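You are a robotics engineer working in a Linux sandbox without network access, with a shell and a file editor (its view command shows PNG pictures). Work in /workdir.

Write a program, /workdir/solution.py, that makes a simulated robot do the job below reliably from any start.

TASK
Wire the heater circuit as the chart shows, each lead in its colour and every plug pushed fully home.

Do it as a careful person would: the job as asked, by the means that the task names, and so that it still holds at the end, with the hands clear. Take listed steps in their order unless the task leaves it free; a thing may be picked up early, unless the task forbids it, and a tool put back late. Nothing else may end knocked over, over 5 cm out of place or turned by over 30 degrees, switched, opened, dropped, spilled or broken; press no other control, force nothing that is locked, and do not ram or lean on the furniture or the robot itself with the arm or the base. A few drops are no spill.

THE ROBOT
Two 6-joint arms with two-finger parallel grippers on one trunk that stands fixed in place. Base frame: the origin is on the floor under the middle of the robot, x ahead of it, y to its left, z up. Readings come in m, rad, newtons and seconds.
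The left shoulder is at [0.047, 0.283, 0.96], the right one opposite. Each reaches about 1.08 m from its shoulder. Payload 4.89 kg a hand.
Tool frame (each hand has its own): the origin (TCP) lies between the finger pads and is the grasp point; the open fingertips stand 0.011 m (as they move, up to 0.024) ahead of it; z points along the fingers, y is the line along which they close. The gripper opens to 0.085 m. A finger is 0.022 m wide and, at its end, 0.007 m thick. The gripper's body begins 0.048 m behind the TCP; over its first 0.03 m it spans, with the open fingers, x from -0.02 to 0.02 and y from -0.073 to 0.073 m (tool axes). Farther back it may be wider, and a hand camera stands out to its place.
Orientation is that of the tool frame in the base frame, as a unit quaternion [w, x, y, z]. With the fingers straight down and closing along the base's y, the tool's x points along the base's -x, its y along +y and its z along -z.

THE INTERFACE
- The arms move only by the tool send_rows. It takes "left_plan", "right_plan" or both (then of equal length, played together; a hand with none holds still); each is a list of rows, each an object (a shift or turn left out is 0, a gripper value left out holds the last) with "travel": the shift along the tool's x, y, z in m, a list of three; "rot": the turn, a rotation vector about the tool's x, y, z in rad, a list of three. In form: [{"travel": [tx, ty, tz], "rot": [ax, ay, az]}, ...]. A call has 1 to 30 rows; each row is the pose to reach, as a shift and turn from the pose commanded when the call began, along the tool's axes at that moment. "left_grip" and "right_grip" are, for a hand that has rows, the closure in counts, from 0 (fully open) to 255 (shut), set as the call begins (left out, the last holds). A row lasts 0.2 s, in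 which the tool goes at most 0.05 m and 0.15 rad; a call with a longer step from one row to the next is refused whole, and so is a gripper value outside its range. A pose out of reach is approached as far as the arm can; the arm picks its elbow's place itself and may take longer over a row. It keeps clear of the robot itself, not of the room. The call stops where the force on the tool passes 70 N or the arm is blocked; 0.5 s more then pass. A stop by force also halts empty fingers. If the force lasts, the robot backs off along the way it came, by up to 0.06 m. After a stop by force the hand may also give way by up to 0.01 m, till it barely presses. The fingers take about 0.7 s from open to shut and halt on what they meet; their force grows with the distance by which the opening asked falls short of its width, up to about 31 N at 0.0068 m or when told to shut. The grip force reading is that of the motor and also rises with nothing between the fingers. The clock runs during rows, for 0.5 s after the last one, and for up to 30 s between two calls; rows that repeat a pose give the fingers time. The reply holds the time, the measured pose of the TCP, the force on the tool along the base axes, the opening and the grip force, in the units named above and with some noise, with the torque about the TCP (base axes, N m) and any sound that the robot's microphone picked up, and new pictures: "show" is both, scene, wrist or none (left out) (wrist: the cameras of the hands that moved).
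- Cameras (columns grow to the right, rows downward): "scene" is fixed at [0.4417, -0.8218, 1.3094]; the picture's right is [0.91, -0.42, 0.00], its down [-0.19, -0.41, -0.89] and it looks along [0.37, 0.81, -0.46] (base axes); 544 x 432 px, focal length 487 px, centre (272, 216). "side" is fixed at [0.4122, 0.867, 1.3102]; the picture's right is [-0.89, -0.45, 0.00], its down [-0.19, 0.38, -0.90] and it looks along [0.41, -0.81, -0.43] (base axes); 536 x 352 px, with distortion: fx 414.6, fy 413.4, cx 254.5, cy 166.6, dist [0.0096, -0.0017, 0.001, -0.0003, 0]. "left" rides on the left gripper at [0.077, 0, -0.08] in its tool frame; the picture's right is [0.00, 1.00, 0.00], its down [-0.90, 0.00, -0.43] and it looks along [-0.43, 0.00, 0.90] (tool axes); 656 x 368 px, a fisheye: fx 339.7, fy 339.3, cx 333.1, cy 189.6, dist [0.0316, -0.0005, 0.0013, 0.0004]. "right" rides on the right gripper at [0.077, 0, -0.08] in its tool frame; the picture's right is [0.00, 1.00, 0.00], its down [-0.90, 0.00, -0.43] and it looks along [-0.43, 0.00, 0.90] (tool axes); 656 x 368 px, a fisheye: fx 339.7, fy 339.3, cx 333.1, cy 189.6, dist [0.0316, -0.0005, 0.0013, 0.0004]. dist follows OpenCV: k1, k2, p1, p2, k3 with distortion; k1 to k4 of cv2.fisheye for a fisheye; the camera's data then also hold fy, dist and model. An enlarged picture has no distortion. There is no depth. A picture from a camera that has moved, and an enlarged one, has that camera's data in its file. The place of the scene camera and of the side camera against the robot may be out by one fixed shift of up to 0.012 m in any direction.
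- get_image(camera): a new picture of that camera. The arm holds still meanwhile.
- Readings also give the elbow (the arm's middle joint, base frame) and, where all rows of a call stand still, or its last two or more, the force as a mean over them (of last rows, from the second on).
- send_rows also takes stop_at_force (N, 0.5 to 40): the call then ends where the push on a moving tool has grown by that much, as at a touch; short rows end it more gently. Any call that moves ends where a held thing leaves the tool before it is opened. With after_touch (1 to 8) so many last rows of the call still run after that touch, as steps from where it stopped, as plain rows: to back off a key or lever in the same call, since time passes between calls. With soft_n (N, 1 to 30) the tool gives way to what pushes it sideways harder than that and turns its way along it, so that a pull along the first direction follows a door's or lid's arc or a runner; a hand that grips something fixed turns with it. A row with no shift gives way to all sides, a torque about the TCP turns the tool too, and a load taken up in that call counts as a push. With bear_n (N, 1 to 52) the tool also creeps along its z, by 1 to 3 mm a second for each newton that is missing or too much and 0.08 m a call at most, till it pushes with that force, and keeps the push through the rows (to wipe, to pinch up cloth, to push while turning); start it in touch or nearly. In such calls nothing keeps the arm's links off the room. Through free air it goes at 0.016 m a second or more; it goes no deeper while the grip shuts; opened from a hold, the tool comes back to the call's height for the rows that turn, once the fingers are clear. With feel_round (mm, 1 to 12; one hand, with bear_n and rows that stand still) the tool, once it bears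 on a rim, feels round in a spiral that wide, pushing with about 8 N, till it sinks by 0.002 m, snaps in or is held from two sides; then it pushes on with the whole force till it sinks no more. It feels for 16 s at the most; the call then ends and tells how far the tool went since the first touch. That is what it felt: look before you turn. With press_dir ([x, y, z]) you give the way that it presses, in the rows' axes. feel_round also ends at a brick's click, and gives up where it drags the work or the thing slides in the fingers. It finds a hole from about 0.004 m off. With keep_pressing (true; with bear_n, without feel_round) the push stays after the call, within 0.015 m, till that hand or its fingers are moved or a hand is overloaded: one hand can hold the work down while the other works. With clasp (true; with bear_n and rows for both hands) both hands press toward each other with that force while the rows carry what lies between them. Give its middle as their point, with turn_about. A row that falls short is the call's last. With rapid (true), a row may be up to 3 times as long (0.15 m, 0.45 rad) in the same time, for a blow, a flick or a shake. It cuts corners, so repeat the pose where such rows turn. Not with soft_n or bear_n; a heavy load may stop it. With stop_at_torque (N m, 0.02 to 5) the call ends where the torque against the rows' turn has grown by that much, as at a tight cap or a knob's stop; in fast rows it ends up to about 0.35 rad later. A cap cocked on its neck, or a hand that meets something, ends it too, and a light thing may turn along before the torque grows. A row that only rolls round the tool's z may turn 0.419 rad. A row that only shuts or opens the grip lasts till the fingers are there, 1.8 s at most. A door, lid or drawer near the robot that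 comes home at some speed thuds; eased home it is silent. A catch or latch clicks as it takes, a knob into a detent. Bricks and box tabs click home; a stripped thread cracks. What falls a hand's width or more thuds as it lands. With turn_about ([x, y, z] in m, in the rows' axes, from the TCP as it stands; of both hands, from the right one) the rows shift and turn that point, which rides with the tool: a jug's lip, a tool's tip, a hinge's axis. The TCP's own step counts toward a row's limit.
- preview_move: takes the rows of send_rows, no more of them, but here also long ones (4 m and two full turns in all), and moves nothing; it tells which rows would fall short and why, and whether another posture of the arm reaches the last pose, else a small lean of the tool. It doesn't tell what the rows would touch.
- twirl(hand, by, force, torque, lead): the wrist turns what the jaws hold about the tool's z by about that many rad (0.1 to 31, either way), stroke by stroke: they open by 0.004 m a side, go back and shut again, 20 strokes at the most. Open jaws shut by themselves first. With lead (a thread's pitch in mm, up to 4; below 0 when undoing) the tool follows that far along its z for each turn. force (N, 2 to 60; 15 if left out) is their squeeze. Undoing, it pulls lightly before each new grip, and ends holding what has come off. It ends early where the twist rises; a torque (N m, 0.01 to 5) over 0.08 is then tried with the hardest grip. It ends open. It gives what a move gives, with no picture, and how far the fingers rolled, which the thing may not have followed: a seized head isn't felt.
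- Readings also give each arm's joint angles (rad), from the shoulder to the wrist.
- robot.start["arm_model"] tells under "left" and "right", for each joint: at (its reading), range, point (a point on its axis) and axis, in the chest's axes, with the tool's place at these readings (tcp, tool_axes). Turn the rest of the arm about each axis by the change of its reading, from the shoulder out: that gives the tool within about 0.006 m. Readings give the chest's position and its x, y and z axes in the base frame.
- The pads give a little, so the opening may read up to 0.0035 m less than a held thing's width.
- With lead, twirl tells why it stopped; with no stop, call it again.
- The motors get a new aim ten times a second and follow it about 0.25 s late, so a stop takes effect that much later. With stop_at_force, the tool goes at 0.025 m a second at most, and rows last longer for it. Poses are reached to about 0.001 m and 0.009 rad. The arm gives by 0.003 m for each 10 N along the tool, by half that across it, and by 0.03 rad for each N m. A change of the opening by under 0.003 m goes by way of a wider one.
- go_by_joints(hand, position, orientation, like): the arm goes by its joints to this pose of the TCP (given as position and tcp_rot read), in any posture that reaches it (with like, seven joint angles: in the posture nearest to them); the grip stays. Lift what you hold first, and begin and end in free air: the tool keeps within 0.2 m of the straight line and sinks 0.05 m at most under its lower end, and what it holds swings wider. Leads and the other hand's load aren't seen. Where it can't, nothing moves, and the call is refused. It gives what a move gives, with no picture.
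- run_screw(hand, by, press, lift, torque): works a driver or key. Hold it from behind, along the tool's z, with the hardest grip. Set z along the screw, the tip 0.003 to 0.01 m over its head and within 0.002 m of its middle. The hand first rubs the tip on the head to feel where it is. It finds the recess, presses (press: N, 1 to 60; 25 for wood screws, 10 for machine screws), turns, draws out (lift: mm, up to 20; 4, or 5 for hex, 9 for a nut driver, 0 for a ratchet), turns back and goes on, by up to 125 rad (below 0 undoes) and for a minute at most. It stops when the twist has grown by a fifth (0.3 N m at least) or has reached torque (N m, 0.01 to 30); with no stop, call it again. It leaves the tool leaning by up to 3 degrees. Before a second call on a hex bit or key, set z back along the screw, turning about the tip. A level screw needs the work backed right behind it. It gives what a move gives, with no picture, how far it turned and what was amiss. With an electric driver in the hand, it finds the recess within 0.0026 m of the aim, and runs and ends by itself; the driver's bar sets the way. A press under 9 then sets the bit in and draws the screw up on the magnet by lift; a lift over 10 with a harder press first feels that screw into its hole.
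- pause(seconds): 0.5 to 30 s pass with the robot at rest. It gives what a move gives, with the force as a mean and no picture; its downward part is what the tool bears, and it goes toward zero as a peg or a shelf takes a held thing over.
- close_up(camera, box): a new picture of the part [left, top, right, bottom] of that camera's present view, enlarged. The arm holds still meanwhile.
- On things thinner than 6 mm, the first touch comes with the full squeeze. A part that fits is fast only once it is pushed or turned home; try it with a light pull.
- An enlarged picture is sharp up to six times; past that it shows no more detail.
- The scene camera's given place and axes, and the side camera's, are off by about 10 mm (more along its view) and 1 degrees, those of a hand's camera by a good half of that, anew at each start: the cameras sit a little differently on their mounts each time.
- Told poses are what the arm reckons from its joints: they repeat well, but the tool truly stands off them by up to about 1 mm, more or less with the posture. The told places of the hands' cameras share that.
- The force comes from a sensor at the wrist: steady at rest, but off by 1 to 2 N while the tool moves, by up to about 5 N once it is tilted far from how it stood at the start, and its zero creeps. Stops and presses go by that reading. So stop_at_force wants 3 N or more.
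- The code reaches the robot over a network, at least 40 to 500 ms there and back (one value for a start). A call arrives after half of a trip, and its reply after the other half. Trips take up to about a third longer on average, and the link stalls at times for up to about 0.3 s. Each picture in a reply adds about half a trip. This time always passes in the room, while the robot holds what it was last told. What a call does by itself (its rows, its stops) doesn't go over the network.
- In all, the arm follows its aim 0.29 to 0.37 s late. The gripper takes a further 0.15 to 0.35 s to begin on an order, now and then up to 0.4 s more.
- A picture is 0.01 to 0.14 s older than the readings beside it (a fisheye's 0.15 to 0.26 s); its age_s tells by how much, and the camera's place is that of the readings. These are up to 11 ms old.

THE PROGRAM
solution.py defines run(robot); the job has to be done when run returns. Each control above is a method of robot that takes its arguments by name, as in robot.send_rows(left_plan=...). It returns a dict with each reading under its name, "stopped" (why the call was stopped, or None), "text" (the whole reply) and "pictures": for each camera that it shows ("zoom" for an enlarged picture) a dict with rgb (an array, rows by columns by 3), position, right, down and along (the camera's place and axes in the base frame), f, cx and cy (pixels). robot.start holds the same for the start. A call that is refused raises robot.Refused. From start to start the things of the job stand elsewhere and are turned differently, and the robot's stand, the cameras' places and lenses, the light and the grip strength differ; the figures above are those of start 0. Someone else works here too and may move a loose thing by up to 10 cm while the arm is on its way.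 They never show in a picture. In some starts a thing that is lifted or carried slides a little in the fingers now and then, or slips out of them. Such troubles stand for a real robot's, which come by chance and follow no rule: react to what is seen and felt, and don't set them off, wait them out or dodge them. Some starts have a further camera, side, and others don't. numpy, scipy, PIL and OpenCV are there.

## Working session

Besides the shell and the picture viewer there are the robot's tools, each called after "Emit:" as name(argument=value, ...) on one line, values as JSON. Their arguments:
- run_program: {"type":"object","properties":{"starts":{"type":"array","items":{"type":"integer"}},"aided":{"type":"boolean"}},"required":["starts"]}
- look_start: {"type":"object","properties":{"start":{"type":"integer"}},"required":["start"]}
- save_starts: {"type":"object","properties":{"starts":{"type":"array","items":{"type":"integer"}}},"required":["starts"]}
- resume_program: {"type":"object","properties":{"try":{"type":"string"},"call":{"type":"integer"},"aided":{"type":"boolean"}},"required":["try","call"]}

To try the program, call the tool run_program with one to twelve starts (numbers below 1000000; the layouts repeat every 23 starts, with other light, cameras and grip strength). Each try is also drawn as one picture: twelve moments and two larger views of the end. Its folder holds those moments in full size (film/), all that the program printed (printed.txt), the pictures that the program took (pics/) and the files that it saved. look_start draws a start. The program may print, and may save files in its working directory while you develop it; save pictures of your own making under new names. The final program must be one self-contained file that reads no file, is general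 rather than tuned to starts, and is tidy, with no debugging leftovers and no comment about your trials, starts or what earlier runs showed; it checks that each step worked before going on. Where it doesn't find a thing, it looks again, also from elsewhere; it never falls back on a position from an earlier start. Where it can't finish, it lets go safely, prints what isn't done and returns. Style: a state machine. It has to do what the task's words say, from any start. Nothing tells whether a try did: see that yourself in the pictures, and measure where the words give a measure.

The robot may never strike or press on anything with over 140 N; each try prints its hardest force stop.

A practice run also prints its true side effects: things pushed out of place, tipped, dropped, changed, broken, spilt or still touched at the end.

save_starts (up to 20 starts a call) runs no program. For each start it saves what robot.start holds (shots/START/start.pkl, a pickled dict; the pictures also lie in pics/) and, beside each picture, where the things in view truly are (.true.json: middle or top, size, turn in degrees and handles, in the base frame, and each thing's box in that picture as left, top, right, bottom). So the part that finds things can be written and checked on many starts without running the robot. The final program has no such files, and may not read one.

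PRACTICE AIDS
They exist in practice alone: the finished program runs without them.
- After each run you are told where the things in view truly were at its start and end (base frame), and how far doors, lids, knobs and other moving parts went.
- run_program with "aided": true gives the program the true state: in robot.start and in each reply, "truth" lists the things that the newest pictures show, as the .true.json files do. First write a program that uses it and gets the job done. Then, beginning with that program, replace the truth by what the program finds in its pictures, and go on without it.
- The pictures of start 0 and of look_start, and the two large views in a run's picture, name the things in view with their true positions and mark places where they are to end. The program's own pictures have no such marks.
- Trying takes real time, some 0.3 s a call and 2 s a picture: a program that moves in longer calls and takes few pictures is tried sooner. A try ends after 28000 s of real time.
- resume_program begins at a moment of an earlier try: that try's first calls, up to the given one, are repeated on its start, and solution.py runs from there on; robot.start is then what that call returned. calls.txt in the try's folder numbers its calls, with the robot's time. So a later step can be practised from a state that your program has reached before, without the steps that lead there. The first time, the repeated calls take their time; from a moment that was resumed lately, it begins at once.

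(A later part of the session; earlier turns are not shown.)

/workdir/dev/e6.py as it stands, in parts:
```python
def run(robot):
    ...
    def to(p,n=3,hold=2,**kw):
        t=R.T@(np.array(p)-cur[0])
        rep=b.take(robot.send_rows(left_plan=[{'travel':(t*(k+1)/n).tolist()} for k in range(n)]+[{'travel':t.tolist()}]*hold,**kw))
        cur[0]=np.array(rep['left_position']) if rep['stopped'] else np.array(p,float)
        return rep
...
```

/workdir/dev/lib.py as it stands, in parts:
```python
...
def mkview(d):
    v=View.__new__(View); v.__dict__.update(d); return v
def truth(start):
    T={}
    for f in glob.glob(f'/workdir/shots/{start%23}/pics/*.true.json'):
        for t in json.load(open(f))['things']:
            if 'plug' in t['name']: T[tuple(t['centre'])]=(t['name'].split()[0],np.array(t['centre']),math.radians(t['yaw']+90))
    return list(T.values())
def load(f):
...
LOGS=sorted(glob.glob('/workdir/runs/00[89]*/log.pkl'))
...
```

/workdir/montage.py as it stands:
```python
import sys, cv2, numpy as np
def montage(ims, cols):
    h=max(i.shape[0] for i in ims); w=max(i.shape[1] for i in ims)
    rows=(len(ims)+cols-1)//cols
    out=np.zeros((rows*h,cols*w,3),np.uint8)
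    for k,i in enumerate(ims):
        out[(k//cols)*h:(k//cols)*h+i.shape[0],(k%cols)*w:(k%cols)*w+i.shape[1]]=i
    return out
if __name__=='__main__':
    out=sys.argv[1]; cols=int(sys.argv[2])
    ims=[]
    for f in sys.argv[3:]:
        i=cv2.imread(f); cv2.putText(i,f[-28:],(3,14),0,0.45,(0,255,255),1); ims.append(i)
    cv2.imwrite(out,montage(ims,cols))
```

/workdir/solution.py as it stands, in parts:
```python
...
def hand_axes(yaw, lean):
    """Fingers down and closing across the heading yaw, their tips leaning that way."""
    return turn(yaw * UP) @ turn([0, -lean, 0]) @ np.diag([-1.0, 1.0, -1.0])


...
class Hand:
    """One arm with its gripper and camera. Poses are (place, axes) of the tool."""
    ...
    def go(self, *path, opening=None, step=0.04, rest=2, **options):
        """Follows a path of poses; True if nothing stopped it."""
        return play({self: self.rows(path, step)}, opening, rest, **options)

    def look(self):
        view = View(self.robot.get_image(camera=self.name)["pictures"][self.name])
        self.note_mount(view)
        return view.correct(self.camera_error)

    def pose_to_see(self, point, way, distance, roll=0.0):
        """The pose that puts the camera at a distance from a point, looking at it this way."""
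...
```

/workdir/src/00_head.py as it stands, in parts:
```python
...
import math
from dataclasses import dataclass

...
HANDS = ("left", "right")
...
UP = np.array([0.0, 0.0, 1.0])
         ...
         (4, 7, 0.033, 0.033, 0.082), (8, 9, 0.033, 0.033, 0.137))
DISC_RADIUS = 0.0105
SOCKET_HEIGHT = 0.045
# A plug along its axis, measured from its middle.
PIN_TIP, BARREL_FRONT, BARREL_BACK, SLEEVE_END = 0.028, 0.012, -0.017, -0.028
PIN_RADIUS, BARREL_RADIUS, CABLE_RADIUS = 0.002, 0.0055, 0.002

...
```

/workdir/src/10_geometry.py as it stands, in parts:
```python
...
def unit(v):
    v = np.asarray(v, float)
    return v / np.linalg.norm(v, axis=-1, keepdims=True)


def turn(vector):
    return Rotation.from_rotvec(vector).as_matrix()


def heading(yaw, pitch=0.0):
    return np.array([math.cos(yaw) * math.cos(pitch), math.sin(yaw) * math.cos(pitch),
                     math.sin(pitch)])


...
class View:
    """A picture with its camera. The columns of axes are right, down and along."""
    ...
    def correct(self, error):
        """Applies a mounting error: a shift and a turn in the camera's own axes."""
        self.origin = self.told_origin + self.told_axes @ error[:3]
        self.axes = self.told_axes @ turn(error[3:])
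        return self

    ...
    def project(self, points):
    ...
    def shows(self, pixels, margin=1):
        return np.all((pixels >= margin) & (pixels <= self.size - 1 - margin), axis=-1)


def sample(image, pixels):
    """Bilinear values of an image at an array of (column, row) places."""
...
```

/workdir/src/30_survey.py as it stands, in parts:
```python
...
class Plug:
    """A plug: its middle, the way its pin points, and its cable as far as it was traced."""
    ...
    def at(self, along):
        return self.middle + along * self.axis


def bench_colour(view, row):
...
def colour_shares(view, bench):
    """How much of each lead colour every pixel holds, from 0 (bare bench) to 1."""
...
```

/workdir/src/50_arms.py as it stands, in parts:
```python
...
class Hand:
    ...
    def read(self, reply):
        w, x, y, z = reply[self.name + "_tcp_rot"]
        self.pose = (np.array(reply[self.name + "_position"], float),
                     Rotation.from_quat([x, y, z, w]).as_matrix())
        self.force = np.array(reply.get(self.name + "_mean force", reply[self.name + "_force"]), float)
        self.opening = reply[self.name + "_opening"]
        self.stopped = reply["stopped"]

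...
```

View /workdir/view/a.png

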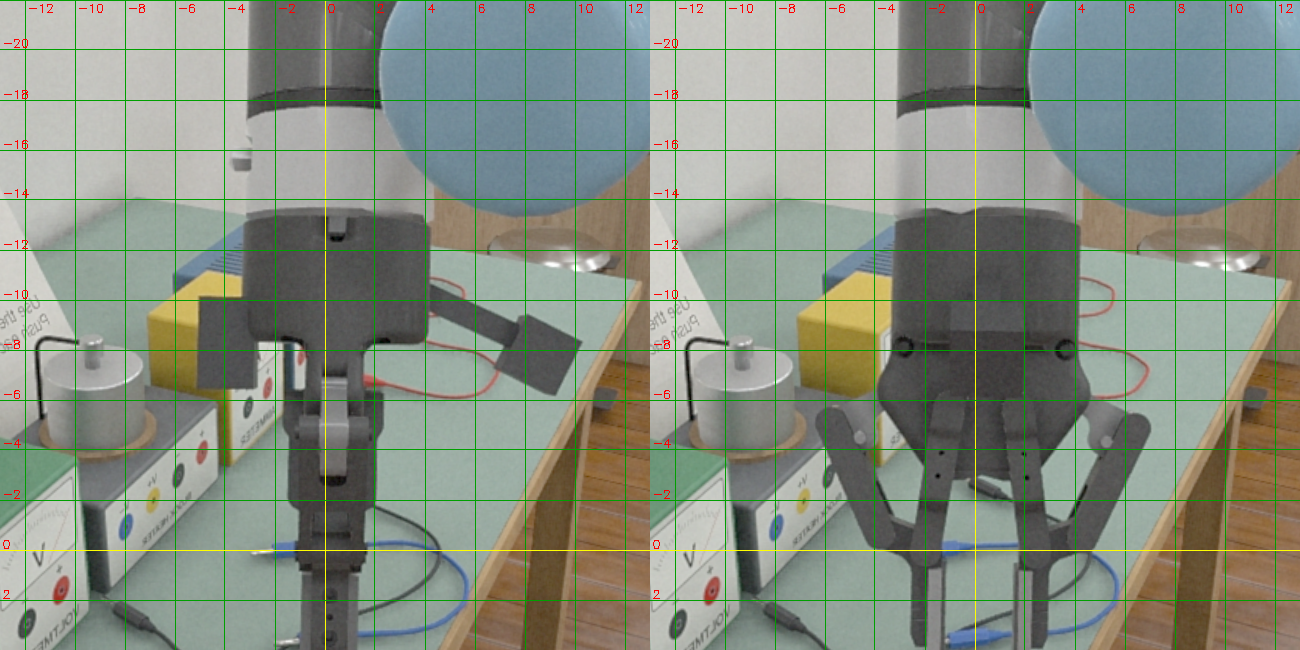

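```bash
cd /workdir && cat > dev/t8.py <<'EOF'
exec(open('dev/lib.py').read())
for f in LOGS:
    L=load(f); s='%2d'%L['start']
    for h in HANDS:
        hh,v,(p,A)=[e for e in L['survey'] if e[0]==h][0]
        o=(v.origin-p)@A; ax=A.T@v.axes; t=(v.told_origin-p)@A
        s+='  | told %s true %s pitch %.1f yaw %.1f roll %.1f f %.0f'%(np.round(t*1e3).astype(int),np.round(o*1e3).astype(int),math.degrees(math.atan2(-ax[0,2],ax[2,2])),math.degrees(ax[1,2]),math.degrees(ax[0,0]),v.focal[0])
    print(s)
EOF
python3 dev/t8.py
```

```text
11  | told [ 76  -1 -80] true [ 72   1 -84] pitch 25.9 yaw -0.4 roll -0.3 f 340  | told [ 77   1 -81] true [ 77   3 -74] pitch 25.7 yaw -0.3 roll -0.0 f 340
17  | told [ 75  -1 -80] true [ 76  -9 -77] pitch 25.1 yaw -0.5 roll -0.1 f 340  | told [ 78   0 -81] true [ 84  -1 -86] pitch 25.7 yaw 0.5 roll 0.9 f 340
 1  | told [ 77   1 -80] true [ 72  -2 -63] pitch 26.4 yaw -0.1 roll 0.0 f 340  | told [ 77  -1 -80] true [ 76   2 -80] pitch 25.7 yaw -0.9 roll -0.7 f 340
10  | told [ 75   0 -80] true [ 75   0 -80] pitch 24.7 yaw 0.2 roll 0.7 f 340  | told [ 78  -1 -81] true [ 79  -2 -88] pitch 25.9 yaw -0.2 roll -0.7 f 340
13  | told [ 76   1 -80] true [ 77   7 -83] pitch 25.2 yaw -0.7 roll -1.0 f 340  | told [ 77  -1 -80] true [ 75   0 -72] pitch 25.1 yaw 0.2 roll -0.0 f 340
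14  | told [ 78  -1 -80] true [ 85   0 -70] pitch 25.2 yaw -0.1 roll -0.1 f 340  | told [ 76   1 -80] true [ 78   1 -93] pitch 24.7 yaw -0.2 roll -0.4 f 340
16  | told [ 76   1 -80] true [ 78   2 -78] pitch 26.1 yaw -0.5 roll -0.2 f 340  | told [ 77  -1 -81] true [ 73   0 -67] pitch 25.9 yaw -0.2 roll -0.1 f 340
19  | told [ 78   1 -81] true [ 79  -3 -82] pitch 25.8 yaw 0.0 roll -0.3 f 340  | told [ 76   0 -80] true [ 81   0 -72] pitch 25.6 yaw 0.4 roll -0.0 f 340
 2  | told [ 76  -1 -80] true [ 74  -1 -82] pitch 25.5 yaw 0.1 roll -0.5 f 340  | told [ 78   0 -81] true [ 80   1 -87] pitch 25.1 yaw 0.2 roll -0.1 f 340
21  | told [ 78   0 -81] true [ 81   4 -77] pitch 25.7 yaw 0.2 roll -0.1 f 340  | told [ 76   0 -80] true [ 78  -1 -86] pitch 25.7 yaw -0.2 roll -0.5 f 340
 3  | told [ 78   1 -80] true [ 79   0 -80] pitch 25.8 yaw -0.7 roll -0.3 f 340  | told [ 76   0 -80] true [ 76   1 -81] pitch 25.0 yaw 0.3 roll 0.1 f 340
 4  | told [ 77  -1 -80] true [ 79   1 -85] pitch 25.4 yaw 0.2 roll -0.2 f 340  | told [ 77   1 -80] true [ 81   4 -84] pitch 25.4 yaw 0.0 roll -0.4 f 340
 7  | told [ 76   2 -80] true [ 75   8 -77] pitch 25.3 yaw -0.4 roll -0.0 f 340  | told [ 77  -1 -80] true [ 79  -1 -85] pitch 26.0 yaw 0.1 roll 0.8 f 340
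 8  | told [ 77  -1 -80] true [ 83  -1 -85] pitch 25.1 yaw 0.1 roll -0.3 f 340  | told [ 78   1 -81] true [ 80   5 -93] pitch 25.5 yaw -0.3 roll -0.3 f 340
```

```bash
cd /workdir
cat > dev/t9.py <<'EOF'
exec(open('dev/lib.py').read())
# rectify in-hand zooms onto the face plane to read ring radii
O=pickle.load(open('runs/010_start2/log.pkl','rb'))
L=load('runs/009_start2/log.pkl'); print(L['err']['left'],L['places']['left'][1])
tag,cam,P,R=O[2]; v=View(P).correct(L['err']['left']); c=L['places']['left'][1]
g=np.arange(-0.015,0.015,0.00005); Y,Z=np.meshgrid(g,g)
im=sample(v.rgb,v.project(c+np.stack([0*Y,Y,Z],-1)))[...,::-1].copy()
for t in range(-14,15,2):
    x=int((t/1000+0.015)/0.00005); cv2.line(im,(x,0),(x,15),(0,255,0),1); cv2.line(im,(0,x),(15,x),(0,255,0),1); cv2.putText(im,str(t),(x+2,26),0,0.4,(0,255,0)); cv2.putText(im,str(t),(18,x+4),0,0.4,(0,255,0))
# plug from above
O=pickle.load(open('runs/004_start2/log.pkl','rb')); print([(o[0],o[1],o[3]['left_position'],o[3]['left_tcp_rot']) for o in O][:4])
a=O[0][2]['rgb'][20:220,280:380,::-1]; a=cv2.resize(a,None,fx=3,fy=3,interpolation=cv2.INTER_CUBIC)
cv2.imwrite('view/a.png',np.hstack([im,a]))
EOF
python3 dev/t9.py
```

```text
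[-0.0003  0.002  -0.0008  0.      0.0047  0.0103] [0.8414 0.1684 0.7856]
[('', 'left', [0.8086, 0.3499, 0.8468], [0.082, 0.281, 0.956, -0.024]), ('', 'leftzoom', [0.8086, 0.3493, 0.7757], [0.082, 0.285, 0.955, -0.024]), ('', 'leftzoom', [0.8085, 0.3489, 0.7669], [0.082, 0.285, 0.955, -0.024]), ('', 'leftzoom', [0.8092, 0.3492, 0.8063], [0.082, 0.281, 0.956, -0.025])]
```

View /workdir/view/a.png

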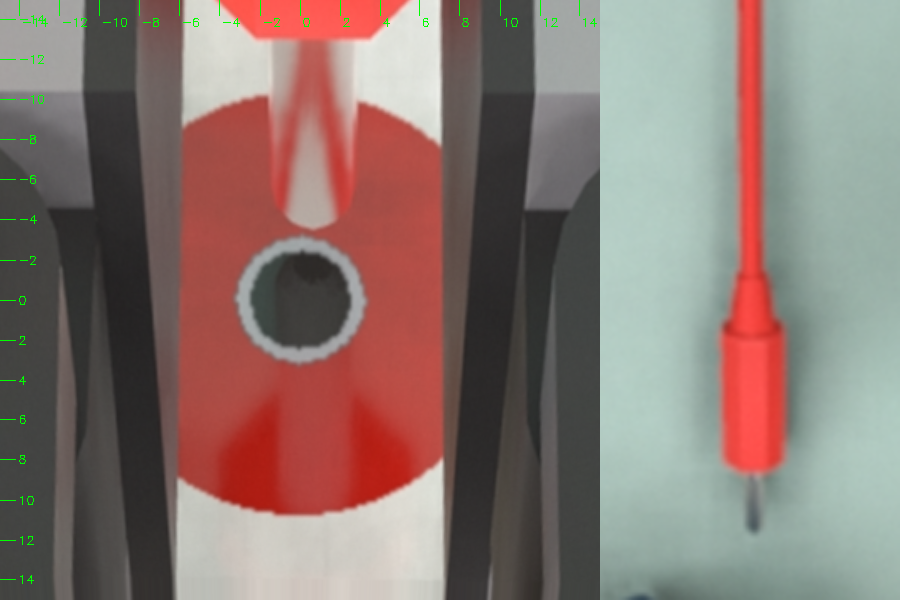

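```bash
cd /workdir && cat > src/35_fit.py <<'EOF'
# ---------------------------------------------------------------- close measurements

class Edges:
    """Tells how strong an edge a picture has along given lines in space."""

    def __init__(self, view, blur):
        self.view = view
        image = cv2.GaussianBlur(view.rgb.astype(np.float32), (0, 0), blur)
        level = cv2.GaussianBlur(image.max(2), (0, 0), 4 * blur)[..., None] + 30
        scale = 0.31 * math.hypot(blur, 1.2)
        self.slopes = [cv2.Sobel(image, -1, *order, scale=scale) / level for order in ((1, 0), (0, 1))]

    def strength(self, points, ways):
        pixels = self.view.project(points)
        along = unit(self.view.project(points + 1e-4 * ways) - pixels + 1e-9)
        slope = sample(self.slopes[0], pixels) * along[..., 1:] - sample(self.slopes[1], pixels) * along[..., :1]
        contrast = np.linalg.norm(slope, axis=-1)
        return contrast / (contrast + 0.25) * self.view.shows(pixels)


def search(scorer, spread, blurs):
    """Finds the offsets that score best, by ever narrower random draws on ever sharper pictures.

    Offsets the size of spread are usual. Returns the offsets and their score.
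    """
    random = np.random.default_rng(0)
    mean, cover, count = np.zeros(len(spread)), np.diag(np.square(spread)) * 2, 2500
    for blur in blurs:
        score = scorer(blur)
        for _ in range(3):
            draws = random.multivariate_normal(mean, cover, count)
            scores = score(draws) - 0.004 * np.square(draws / spread).sum(1)
            best = draws[np.argsort(-scores)[:25]]
            mean, cover, count = best.mean(0), 2 * np.cov(best.T), 400
    return mean, float(score(mean[None])[0])


def plug_lines(eye):
    """Points and directions of a plug's edges that are seen from eye, all in the plug's frame."""
    def spoke(angle, radius, along=0.0):
        return np.array([along, radius * math.cos(angle), radius * math.sin(angle)])

    def faces_eye(k):
        return spoke(k * math.pi / 4, 1) @ eye > BARREL_RADIUS

    lines, corner = [], BARREL_RADIUS / math.cos(math.pi / 8)
    for k in range(8):
        before, after = (k - 0.5) * math.pi / 4, (k + 0.5) * math.pi / 4
        if faces_eye(k) != faces_eye(k + 1):
            lines.append((spoke(after, corner, BARREL_BACK), spoke(after, corner, BARREL_FRONT), 10))
        elif faces_eye(k):
            lines.append((spoke(after, corner, BARREL_BACK), spoke(after, corner, BARREL_FRONT), 5))
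        if faces_eye(k):
            lines.append((spoke(before, corner, BARREL_FRONT), spoke(after, corner, BARREL_FRONT), 8))
            lines.append((spoke(before, corner, BARREL_BACK), spoke(after, corner, BARREL_BACK), 6))
    facing = math.atan2(eye[2], eye[1])
    for side in (facing - math.pi / 2, facing + math.pi / 2):
        lines.append((spoke(side, 0.0036, BARREL_BACK - 0.002), spoke(side, 0.0027, SLEEVE_END), 6))
        lines.append((spoke(side, PIN_RADIUS, PIN_TIP - 0.009), spoke(side, PIN_RADIUS, PIN_TIP - 0.003), 5))
    lines.append((spoke(facing - 0.5, 0.0013, PIN_TIP), spoke(facing + 0.5, 0.0013, PIN_TIP), 6))
    points = np.concatenate([a + (np.arange(n)[:, None] + 0.5) / n * (b - a) for a, b, n in lines])
    return points, np.concatenate([[unit(b - a)] * n for a, b, n in lines])


def plug_patches(eye):
    """Points that must show a plug's colour and points around it that must not."""
    across = unit(np.cross([1.0, 0, 0], eye))

    def strips(start, end, *offsets):
        return [[along, 0, 0] + offset * across for along in np.linspace(start, end, 7) for offset in offsets]

    inside = strips(-0.015, 0.011, -0.004, 0.0, 0.004) + strips(-0.030, -0.018, 0.0)
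    outside = strips(-0.015, 0.011, -0.0085, 0.0085) + strips(0.021, 0.027, -0.004, 0.004) \
        + strips(-0.034, -0.027, -0.0055, 0.0055)
    return np.array(inside), np.array(outside)


def fit_plug(view, plug, spread, shares=None):
    """Moves a plug till it fits a picture, by its edges and, if given, its colour's shares.

    spread: the doubt along it, to its left, upward, and in its yaw and pitch.
    """
    frame = turn(plug.yaw * UP) @ turn([0, -plug.pitch, 0])
    eye = (view.origin - plug.middle) @ frame
    points, ways = plug_lines(eye)
    inside, outside = plug_patches(eye)
    per_millimetre = view.focal[0] / np.linalg.norm(eye) / 1000

    def scorer(blur):
        edges = Edges(view, max(blur * per_millimetre, 0.6))

        def score(offsets):
            turns = (frame @ turn(offsets[:, 3:4] * UP) @ turn(offsets[:, 4:5] * [0, -1, 0])).transpose(0, 2, 1)
            middles = (plug.middle + offsets[:, :3] @ frame.T)[:, None]
            total = edges.strength(middles + points @ turns, ways @ turns).mean(1)
            if shares is not None:
                total += sample(shares, view.project(middles + inside @ turns)).mean(1) \
                    - sample(shares, view.project(middles + outside @ turns)).mean(1)
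            return total
        return score

    offsets, score = search(scorer, np.array(spread), (0.7, 0.35, 0.18, 0.1))
    return replace(plug, middle=plug.middle + frame @ offsets[:3], yaw=plug.yaw + offsets[3],
                   pitch=plug.pitch + offsets[4], score=score)


def fit_socket(view, row, place):
    """A socket's place from its ring and from what the gap between the fingers shows of its disc."""
    full, ends = np.arange(0, math.tau, math.tau / 24), np.linspace(-0.45, 0.45, 10)
    angles = np.r_[full, full, ends, ends + math.pi]
    radii = np.repeat([HOLE_RADIUS, RING_RADIUS, DISC_RADIUS], [24, 24, 20])[:, None]
    spokes = np.cos(angles)[:, None] * UP + np.sin(angles)[:, None] * row.left
    per_millimetre = view.focal[0] / np.linalg.norm(place - view.origin) / 1000

    def scorer(blur):
        edges = Edges(view, blur * per_millimetre)
        return lambda offsets: edges.strength(
            (place + offsets @ row.frame.T)[:, None] + radii * spokes, np.cross(row.inward, spokes)).mean(1)

    offsets, score = search(scorer, np.array([0.001, 0.0015, 0.0015]), (0.25, 0.15, 0.1))
    return place + row.frame @ offsets, score


EOF
sed -i 's/^from dataclasses import dataclass/from dataclasses import dataclass, replace/; s/^DISC_RADIUS = 0.0105/DISC_RADIUS, RING_RADIUS, HOLE_RADIUS = 0.0105, 0.00315, 0.0025/' src/00_head.py
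cat >> dev/lib.py <<'EOF'
def overlay(v,plug=None,sock=None,row=None,scale=1):
    im=cv2.resize(v.rgb[...,::-1],None,fx=scale,fy=scale,interpolation=cv2.INTER_CUBIC).copy()
    def dot(P,c):
        for q in v.project(P): cv2.circle(im,tuple(np.rint(((q+0.5)*scale-0.5)*16).astype(int).tolist()),16,c,-1,cv2.LINE_AA,4)
    if plug is not None:
        F=turn(plug.yaw*UP)@turn([0,-plug.pitch,0]); P,_=plug_lines((v.origin-plug.middle)@F); dot(plug.middle+P@F.T,(0,255,0))
    if sock is not None:
        a=np.arange(0,6.28,0.3)[:,None]
        for r in (RING_RADIUS,DISC_RADIUS): dot(sock+r*(np.cos(a)*UP+np.sin(a)*row.left),(255,255,0))
    return im
EOF
cat > dev/t10.py <<'EOF'
exec(open('dev/lib.py').read())
L=load('runs/009_start2/log.pkl'); e=L['err']['left']; row=L['row']; c=L['places']['left'][1]
O=pickle.load(open('runs/004_start2/log.pkl','rb'))+pickle.load(open('runs/010_start2/log.pkl','rb'))
ims=[]
T=min(truth(2),key=lambda t:np.linalg.norm(t[1]-[0.81,0.35,0.746])); print(T)
for k,(tag,cam,P,R) in enumerate(O):
    if not cam.startswith('left'): continue
    v=View(P).correct(e); p=np.array(R['left_position']); w,x,y,z=R['left_tcp_rot']; A=Rotation.from_quat([x,y,z,w]).as_matrix()
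    t=time.time(); s=None
    if k==0:
        sh=colour_shares(v,bench_colour(v,row))[...,0].copy()
        q=fit_plug(v,Plug('red',T[1]+[0.004,-0.004,0],T[2]+0.1),(0.004,0.004,0.001,0.1,0.03),sh); print(q)
    elif cam=='leftzoom' and k>1:
        yaw=math.atan2(-A[0,1],A[1,1]); q=Plug('red',p+0.0215*A[:,2]+0.004*heading(yaw),yaw)
        q=fit_plug(v,q,(0.003,0.0015,0.002,0.015,0.08))
        if abs(yaw)<0.1: s,sc=fit_socket(v,row,c); print('   sock',(s-c)*1e3,sc,'tip',(q.at(PIN_TIP)-s)*1e3)
        print(k,'tool',(q.middle-p)@A*1e3,'z',q.middle[2],'yaw %.1f pitch %.1f score %.2f'%(math.degrees(q.yaw-yaw),math.degrees(q.pitch),q.score),'%.2fs'%(time.time()-t))
    else: continue
    im=overlay(v,q,s,row,1 if k else 3)
    if k==0: im=im[:656,700:1356]
    ims.append(im[:,170:490])
cv2.imwrite('view/a.png',montage(ims[:2]+ims[3:4]+ims[-1:],4))
EOF
python3 dev/t10.py
```

```text
('red', array([0.815, 0.345, 0.746]), -0.5759586531581288)
Plug(colour='red', middle=array([0.8164, 0.3438, 0.7458]), yaw=np.float64(-0.5694024591749461), pitch=np.float64(0.0012039983883844084), score=1.583080646926689, socket=None, mate=None, cable=None)
2 tool [-7.5929 -0.5126 24.0484] z 0.7444944454088464 yaw 0.3 pitch -0.5 score 0.40 0.32s
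3 tool [-6.9952 -0.8543 23.5701] z 0.7842724048509537 yaw 0.1 pitch -0.8 score 0.41 0.39s
   sock [ 0.4265 -0.4114 -0.1915] 0.6515583800840148 tip [-19.2734  -1.773   -3.7472]
6 tool [-6.8959 -1.6107 23.8996] z 0.7824691520665918 yaw -0.1 pitch -1.6 score 0.43 0.45s
   sock [-1.172   0.0144  0.9519] 0.5357926599297196 tip [ 8.4986  0.008  -4.1561]
8 tool [-7.6279 -1.4622 24.4688] z 0.7823459517499015 yaw 0.3 pitch 0.2 score 0.44 0.47s
   sock [-0.5459 -0.1552  0.3831] 0.5596818938803356 tip [ 3.017   3.2585 -3.9179]
11 tool [-6.7409 -1.6652 23.5269] z 0.7830835581803105 yaw 0.2 pitch -2.0 score 0.42 0.75s
   sock [-0.8642 -0.0386  0.6675] 0.523318202829531 tip [ 5.2002  0.0744 -1.7437]
12 tool [-4.211  -1.3644 20.8143] z 0.7862228482692093 yaw -0.0 pitch -3.4 score 0.40 0.43s
   sock [-0.5193  0.0168  0.3976] 0.7147742880068947 tip [ 0.6659  0.6534 -6.7383]
13 tool [-7.0955 -1.5076 24.4359] z 0.7796165455288112 yaw 0.2 pitch -0.6 score 0.42 0.43s
```

View /workdir/view/a.png

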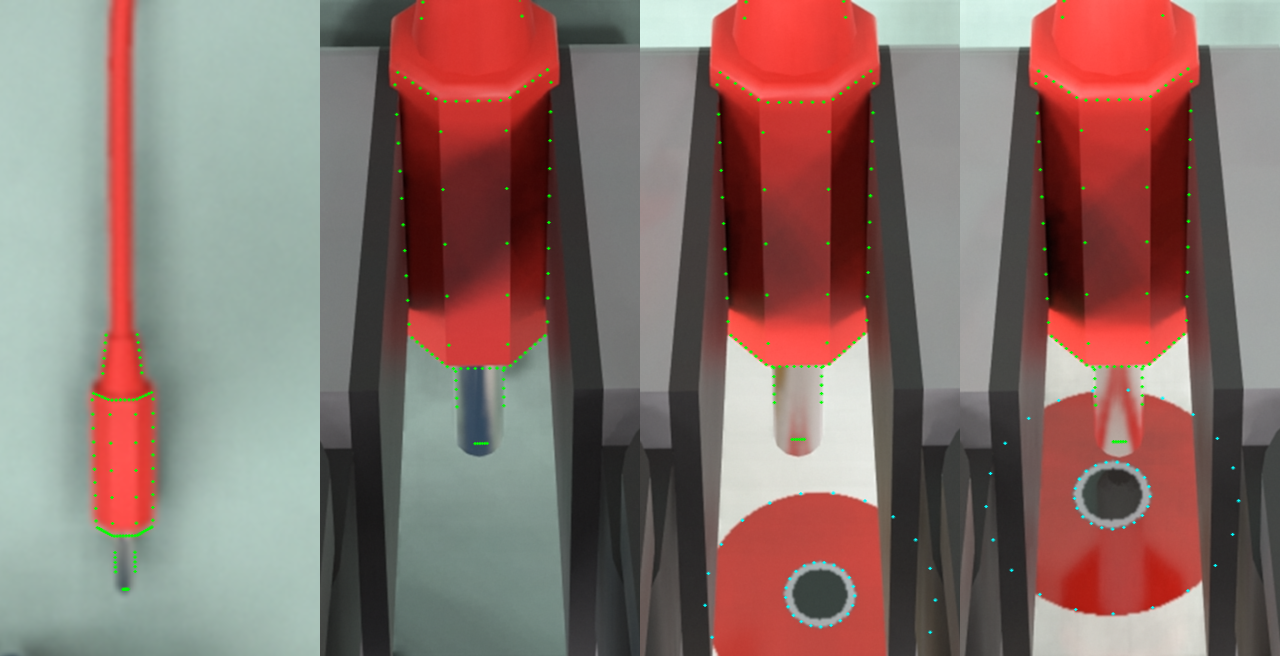

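```bash
cd /workdir && python3 -c "
exec(open('dev/lib.py').read())
print(truth(2)); L=load('runs/009_start2/log.pkl'); print(L['err']['left'].tolist())" && cat > dev/e8.py <<'EOF'
import pickle
def run(robot):
    h=Hand(robot,'left'); out=[]
    h.camera_error=pickle.load(open('/workdir/runs/009_start2/log.pkl.cache','rb'))[0]['left'] if False else np.array(ERR)
    P=np.array([0.815,0.345,0.7455]); yaw=-0.57
    h.go((np.array([0.7,0.42,0.98]),hand_axes(0,0.17)),opening=0.085)
    for az,el,d in ((yaw+0.57,1.25,0.19),(0.0,0.9,0.17),(0.9,0.5,0.19),(0.9,0.9,0.18),(-0.57,0.6,0.19)):
        pose=h.pose_to_see(P,heading(az,-el),d); print(pose[0])
        print(h.go(pose),h.pose[0]-pose[0])
        v=h.look(); c=v.project(P)
        z=View(robot.close_up(camera='left',box=[int(c[0]-70),int(c[1]-70),int(c[0]+70),int(c[1]+70)])['pictures']['zoom']).correct(h.camera_error)
        out.append((dict(v.__dict__),dict(z.__dict__),h.pose))
    pickle.dump(out,open('log.pkl','wb'))
EOF
python3 - <<'EOF'
import pickle
e=pickle.load(open('/workdir/runs/009_start2/log.pkl.cache','rb'))[0]['left']
s=open('/workdir/dev/e8.py').read().replace("pickle.load(open('/workdir/runs/009_start2/log.pkl.cache','rb'))[0]['left'] if False else np.array(ERR)","np.array(%s)"%e.tolist())
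open('/workdir/dev/e8.py','w').write(s)
EOF
cat src/*.py dev/e8.py > solution.py
```

```text
[('red', array([0.875, 0.437, 0.746]), -0.5759586531581288), ('red', array([0.815, 0.345, 0.746]), -0.5759586531581288), ('red', array([0.741, 0.147, 0.746]), 0.5235987755982988), ('red', array([0.801, 0.057, 0.746]), 0.4886921905584123), ('black', array([0.797, 0.103, 0.746]), -0.15707963267948966), ('black', array([ 0.764, -0.124,  0.746]), -0.19198621771937624), ('yellow', array([ 0.705, -0.229,  0.746]), 0.10471975511965978), ('yellow', array([ 0.724, -0.322,  0.746]), 0.24434609527920614), ('blue', array([ 0.805, -0.163,  0.746]), 0.03490658503988659), ('blue', array([ 0.81 , -0.273,  0.746]), 0.017453292519943295)]
[-0.00028415002535085894, 0.0020059633630003125, -0.0007772531223875613, 1.518606218787606e-05, 0.004669643509882076, 0.010316397492707395]
```

Emit:
run_program(starts=[2])

```text
start 2: the program ran to its end; ended at 18 s after 16 calls; force stops 0; side effects: none; picture: runs/012_start2/film.png
truly, at the start (base frame, m): red lead middle [0.771, 0.439, 0.743]; red plug middle [0.875, 0.437, 0.746], turned -123.0 degrees; red plug middle [0.815, 0.345, 0.746], turned -123.0 degrees; red lead middle [0.695, 0.059, 0.743]; red plug middle [0.741, 0.147, 0.746], turned -60.0 degrees; red plug middle [0.801, 0.057, 0.746], turned -62.0 degrees; black lead middle [0.68, 0.007, 0.743]; black plug middle [0.797, 0.103, 0.746], turned -99.0 degrees; black plug middle [0.764, -0.124, 0.746], turned -101.0 degrees; yellow lead middle [0.628, -0.292, 0.743]; yellow plug middle [0.705, -0.229, 0.746], turned -84.0 degrees; yellow plug middle [0.724, -0.322, 0.746], turned -76.0 degrees; blue lead middle [0.72, -0.219, 0.743]; blue plug middle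 [0.805, -0.163, 0.746], turned -88.0 degrees; blue plug middle [0.81, -0.273, 0.746], turned -89.0 degrees
truly, at the end (base frame, m): red lead middle [0.771, 0.439, 0.743]; red plug middle [0.875, 0.437, 0.746], turned -123.0 degrees; red plug middle [0.815, 0.345, 0.746], turned -123.0 degrees; red lead middle [0.695, 0.059, 0.743]; red plug middle [0.741, 0.147, 0.746], turned -60.0 degrees; red plug middle [0.801, 0.057, 0.746], turned -62.0 degrees; black lead middle [0.68, 0.007, 0.743]; black plug middle [0.797, 0.103, 0.746], turned -99.0 degrees; black plug middle [0.764, -0.124, 0.746], turned -101.0 degrees; yellow lead middle [0.628, -0.292, 0.743]; yellow plug middle [0.705, -0.229, 0.746], turned -84.0 degrees; yellow plug middle [0.724, -0.322, 0.746], turned -76.0 degrees; blue lead middle [0.72, -0.219, 0.743]; blue plug middle [0.805, -0.163, 0.746], turned -88.0 degrees; blue plug middle [0.81, -0.273, 0.746], turned -89.0 degrees
[0.82671774 0.34677342 0.84210117]
True [ 2.82262663e-04  4.26583089e-04 -1.17160949e-06]
[0.80564505 0.34660709 0.82481871]
True [-4.50494733e-05  2.92909676e-04  3.81289383e-04]
[0.7784064  0.30116704 0.82460082]
True [3.93602394e-04 3.32960954e-04 9.91787985e-05]
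[0.80427777 0.33397015 0.83277023]
True [-5.87777483e-03 -4.17015454e-03  2.97670613e-05]
[0.77505082 0.37257217 0.83015378]
True [0.00034918 0.00022783 0.00044622]
```

```bash
cd /workdir && cat > dev/t11.py <<'EOF'
exec(open('dev/lib.py').read())
O=pickle.load(open('runs/012_start2/log.pkl','rb')); ims=[]
q=Plug('red',np.array([0.8164,0.3438,0.7458]),-0.569)
for k,(w,z,pose) in enumerate(O):
    v=mkview(z)
    if k not in (0,2,3): continue
    n=unit(np.cross(q.axis,v.origin-q.middle))
    a=np.arange(-0.034,0.034,0.00005); b=np.arange(-0.008,0.008,0.00005); A,B=np.meshgrid(a,b)
    im=sample(v.rgb,v.project(q.middle+A[...,None]*q.axis+B[...,None]*n))[...,::-1].copy()
    for t in range(-32,33,2):
        x=int((t/1000+0.034)/0.00005); cv2.line(im,(x,0),(x,25),(0,90,0),1); cv2.line(im,(x,150),(x,170),(0,255,0),1); cv2.putText(im,str(t),(x+2,12),0,0.4,(0,0,0))
    for t in range(-6,7,2):
        y=int((t/1000+0.008)/0.00005)
        for x in range(0,1360,80): cv2.line(im,(x,y),(x+8,y),(0,255,0),1)
    e=(v.origin-q.middle); print(e@q.axis,e@heading(q.yaw+math.pi/2),e[2])
    ims.append(im)
cv2.imwrite('view/a.png',montage(ims,1))
EOF
python3 dev/t11.py
```

```text
-0.05320005995463073 -0.031491551225988366 0.17983079053568063
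-0.01801462236286267 -0.16607873609599946 0.09055383258311733
-0.01886731543908233 -0.1186530902346241 0.1397617901857956
```

View /workdir/view/a.png

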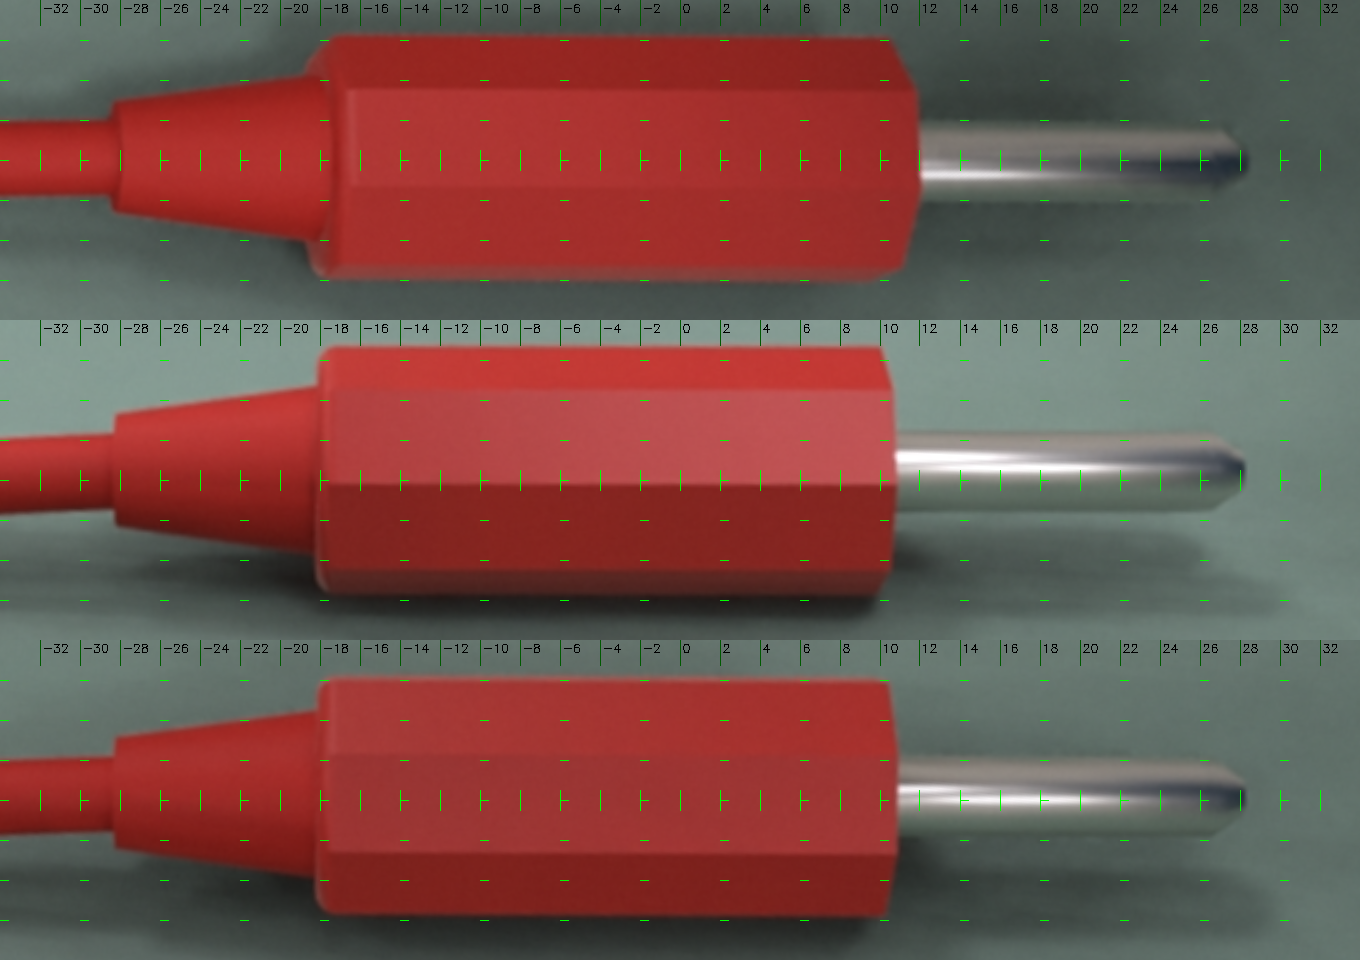

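```bash
cd /workdir && python3 - <<'EOF'
import re
s=open('src/00_head.py').read()
s=s.replace("0.028, 0.012, -0.017, -0.028","0.028, 0.010, -0.018, -0.028").replace("0.002, 0.0055, 0.002","0.002, 0.0058, 0.002")
open('src/00_head.py','w').write(s)
s=open('src/35_fit.py').read()
a=s.index("    lines, corner = [], BARREL"); b=s.index("    points = np.concatenate([a + (np")
s=s[:a]+'''    lines, corner = [], BARREL_RADIUS / math.cos(math.pi / 8)
    for k in range(8):
        before, after = (k - 0.5) * math.pi / 4, (k + 0.5) * math.pi / 4
        if faces_eye(k) != faces_eye(k + 1):
            lines.append((spoke(after, corner, BARREL_BACK), spoke(after, corner, BARREL_FRONT), 8))
        elif faces_eye(k):
            lines.append((spoke(after, corner, BARREL_BACK), spoke(after, corner, BARREL_FRONT), 6))
        if faces_eye(k):
            lines.append((spoke(before, corner, BARREL_FRONT), spoke(after, corner, BARREL_FRONT), 8))
        if faces_eye(k) or abs(spoke(k * math.pi / 4, 1) @ facing) < 0.8:
            back = BARREL_BACK + 0.0005
            lines.append((spoke(before, corner, back), spoke(after, corner, back), 4))
    around = math.atan2(eye[2], eye[1])
    for side in (around - math.pi / 2, around + math.pi / 2):
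        lines.append((spoke(side, 0.0039, BARREL_BACK - 0.002), spoke(side, 0.00275, SLEEVE_END), 8))
        lines.append((spoke(side, PIN_RADIUS, PIN_TIP - 0.009), spoke(side, PIN_RADIUS, PIN_TIP - 0.002), 5))
    for side in (-0.6, 0.0, 0.6):
        lines.append((spoke(around + side - 0.3, PIN_RADIUS, PIN_TIP - 0.0015),
                      spoke(around + side + 0.3, PIN_RADIUS, PIN_TIP - 0.0015), 3))
'''+s[b:]
s=s.replace('''    def faces_eye(k):
        return spoke(k * math.pi / 4, 1) @ eye > BARREL_RADIUS
''','''    def faces_eye(k):
        return spoke(k * math.pi / 4, 1) @ eye > BARREL_RADIUS

    facing = unit(eye * [0, 1, 1])''').replace("facing = unit(eye * [0, 1, 1])\n    lines","facing = unit(eye * [0, 1, 1])\n    lines")
s=s.replace("strips(-0.015, 0.011, -0.004, 0.0, 0.004)","strips(-0.016, 0.009, -0.004, 0.0, 0.004)").replace("strips(-0.015, 0.011, -0.0085, 0.0085)","strips(-0.016, 0.009, -0.0085, 0.0085)")
open('src/35_fit.py','w').write(s)
EOF
python3 dev/t10.py
```

```text
('red', array([0.815, 0.345, 0.746]), -0.5759586531581288)
Plug(colour='red', middle=array([0.817 , 0.3433, 0.7461]), yaw=np.float64(-0.5749018720163741), pitch=np.float64(0.021497495245701246), score=1.6107436651972498, socket=None, mate=None, cable=None)
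2 tool [-6.3787 -0.4605 21.704 ] z 0.7465980261656598 yaw 0.1 pitch 0.6 score 0.46 0.30s
3 tool [-6.8534 -0.7989 22.3197] z 0.7854801399732343 yaw -0.0 pitch 0.8 score 0.43 0.30s
   sock [ 0.4265 -0.4114 -0.1915] 0.6515583800840148 tip [-19.1818  -1.7445  -1.886 ]
6 tool [-7.1289 -1.6326 23.0041] z 0.7833908397287161 yaw 0.0 pitch 0.4 score 0.45 0.43s
   sock [-1.172   0.0144  0.9519] 0.5357926599297196 tip [ 5.2836 -0.0733 -1.3601]
8 tool [-5.1007 -1.4189 20.3671] z 0.7859410090064034 yaw 0.1 pitch -1.4 score 0.43 0.44s
   sock [-0.5459 -0.1552  0.3831] 0.5596818938803356 tip [ 3.4127  3.197  -2.4216]
11 tool [-7.221  -1.6584 22.9078] z 0.783769136464706 yaw 0.0 pitch -0.3 score 0.44 0.44s
   sock [-0.8642 -0.0386  0.6675] 0.523318202829531 tip [ 6.0022  0.0407 -2.0834]
12 tool [-5.1552 -1.3702 20.4147] z 0.7867678692107 yaw -0.1 pitch -5.2 score 0.39 0.44s
   sock [-0.5193  0.0168  0.3976] 0.7147742880068947 tip [ 0.4239  0.6117 -4.8573]
13 tool [-7.0663 -1.4626 23.1795] z 0.7808498855102246 yaw 0.0 pitch 0.7 score 0.43 0.43s
```

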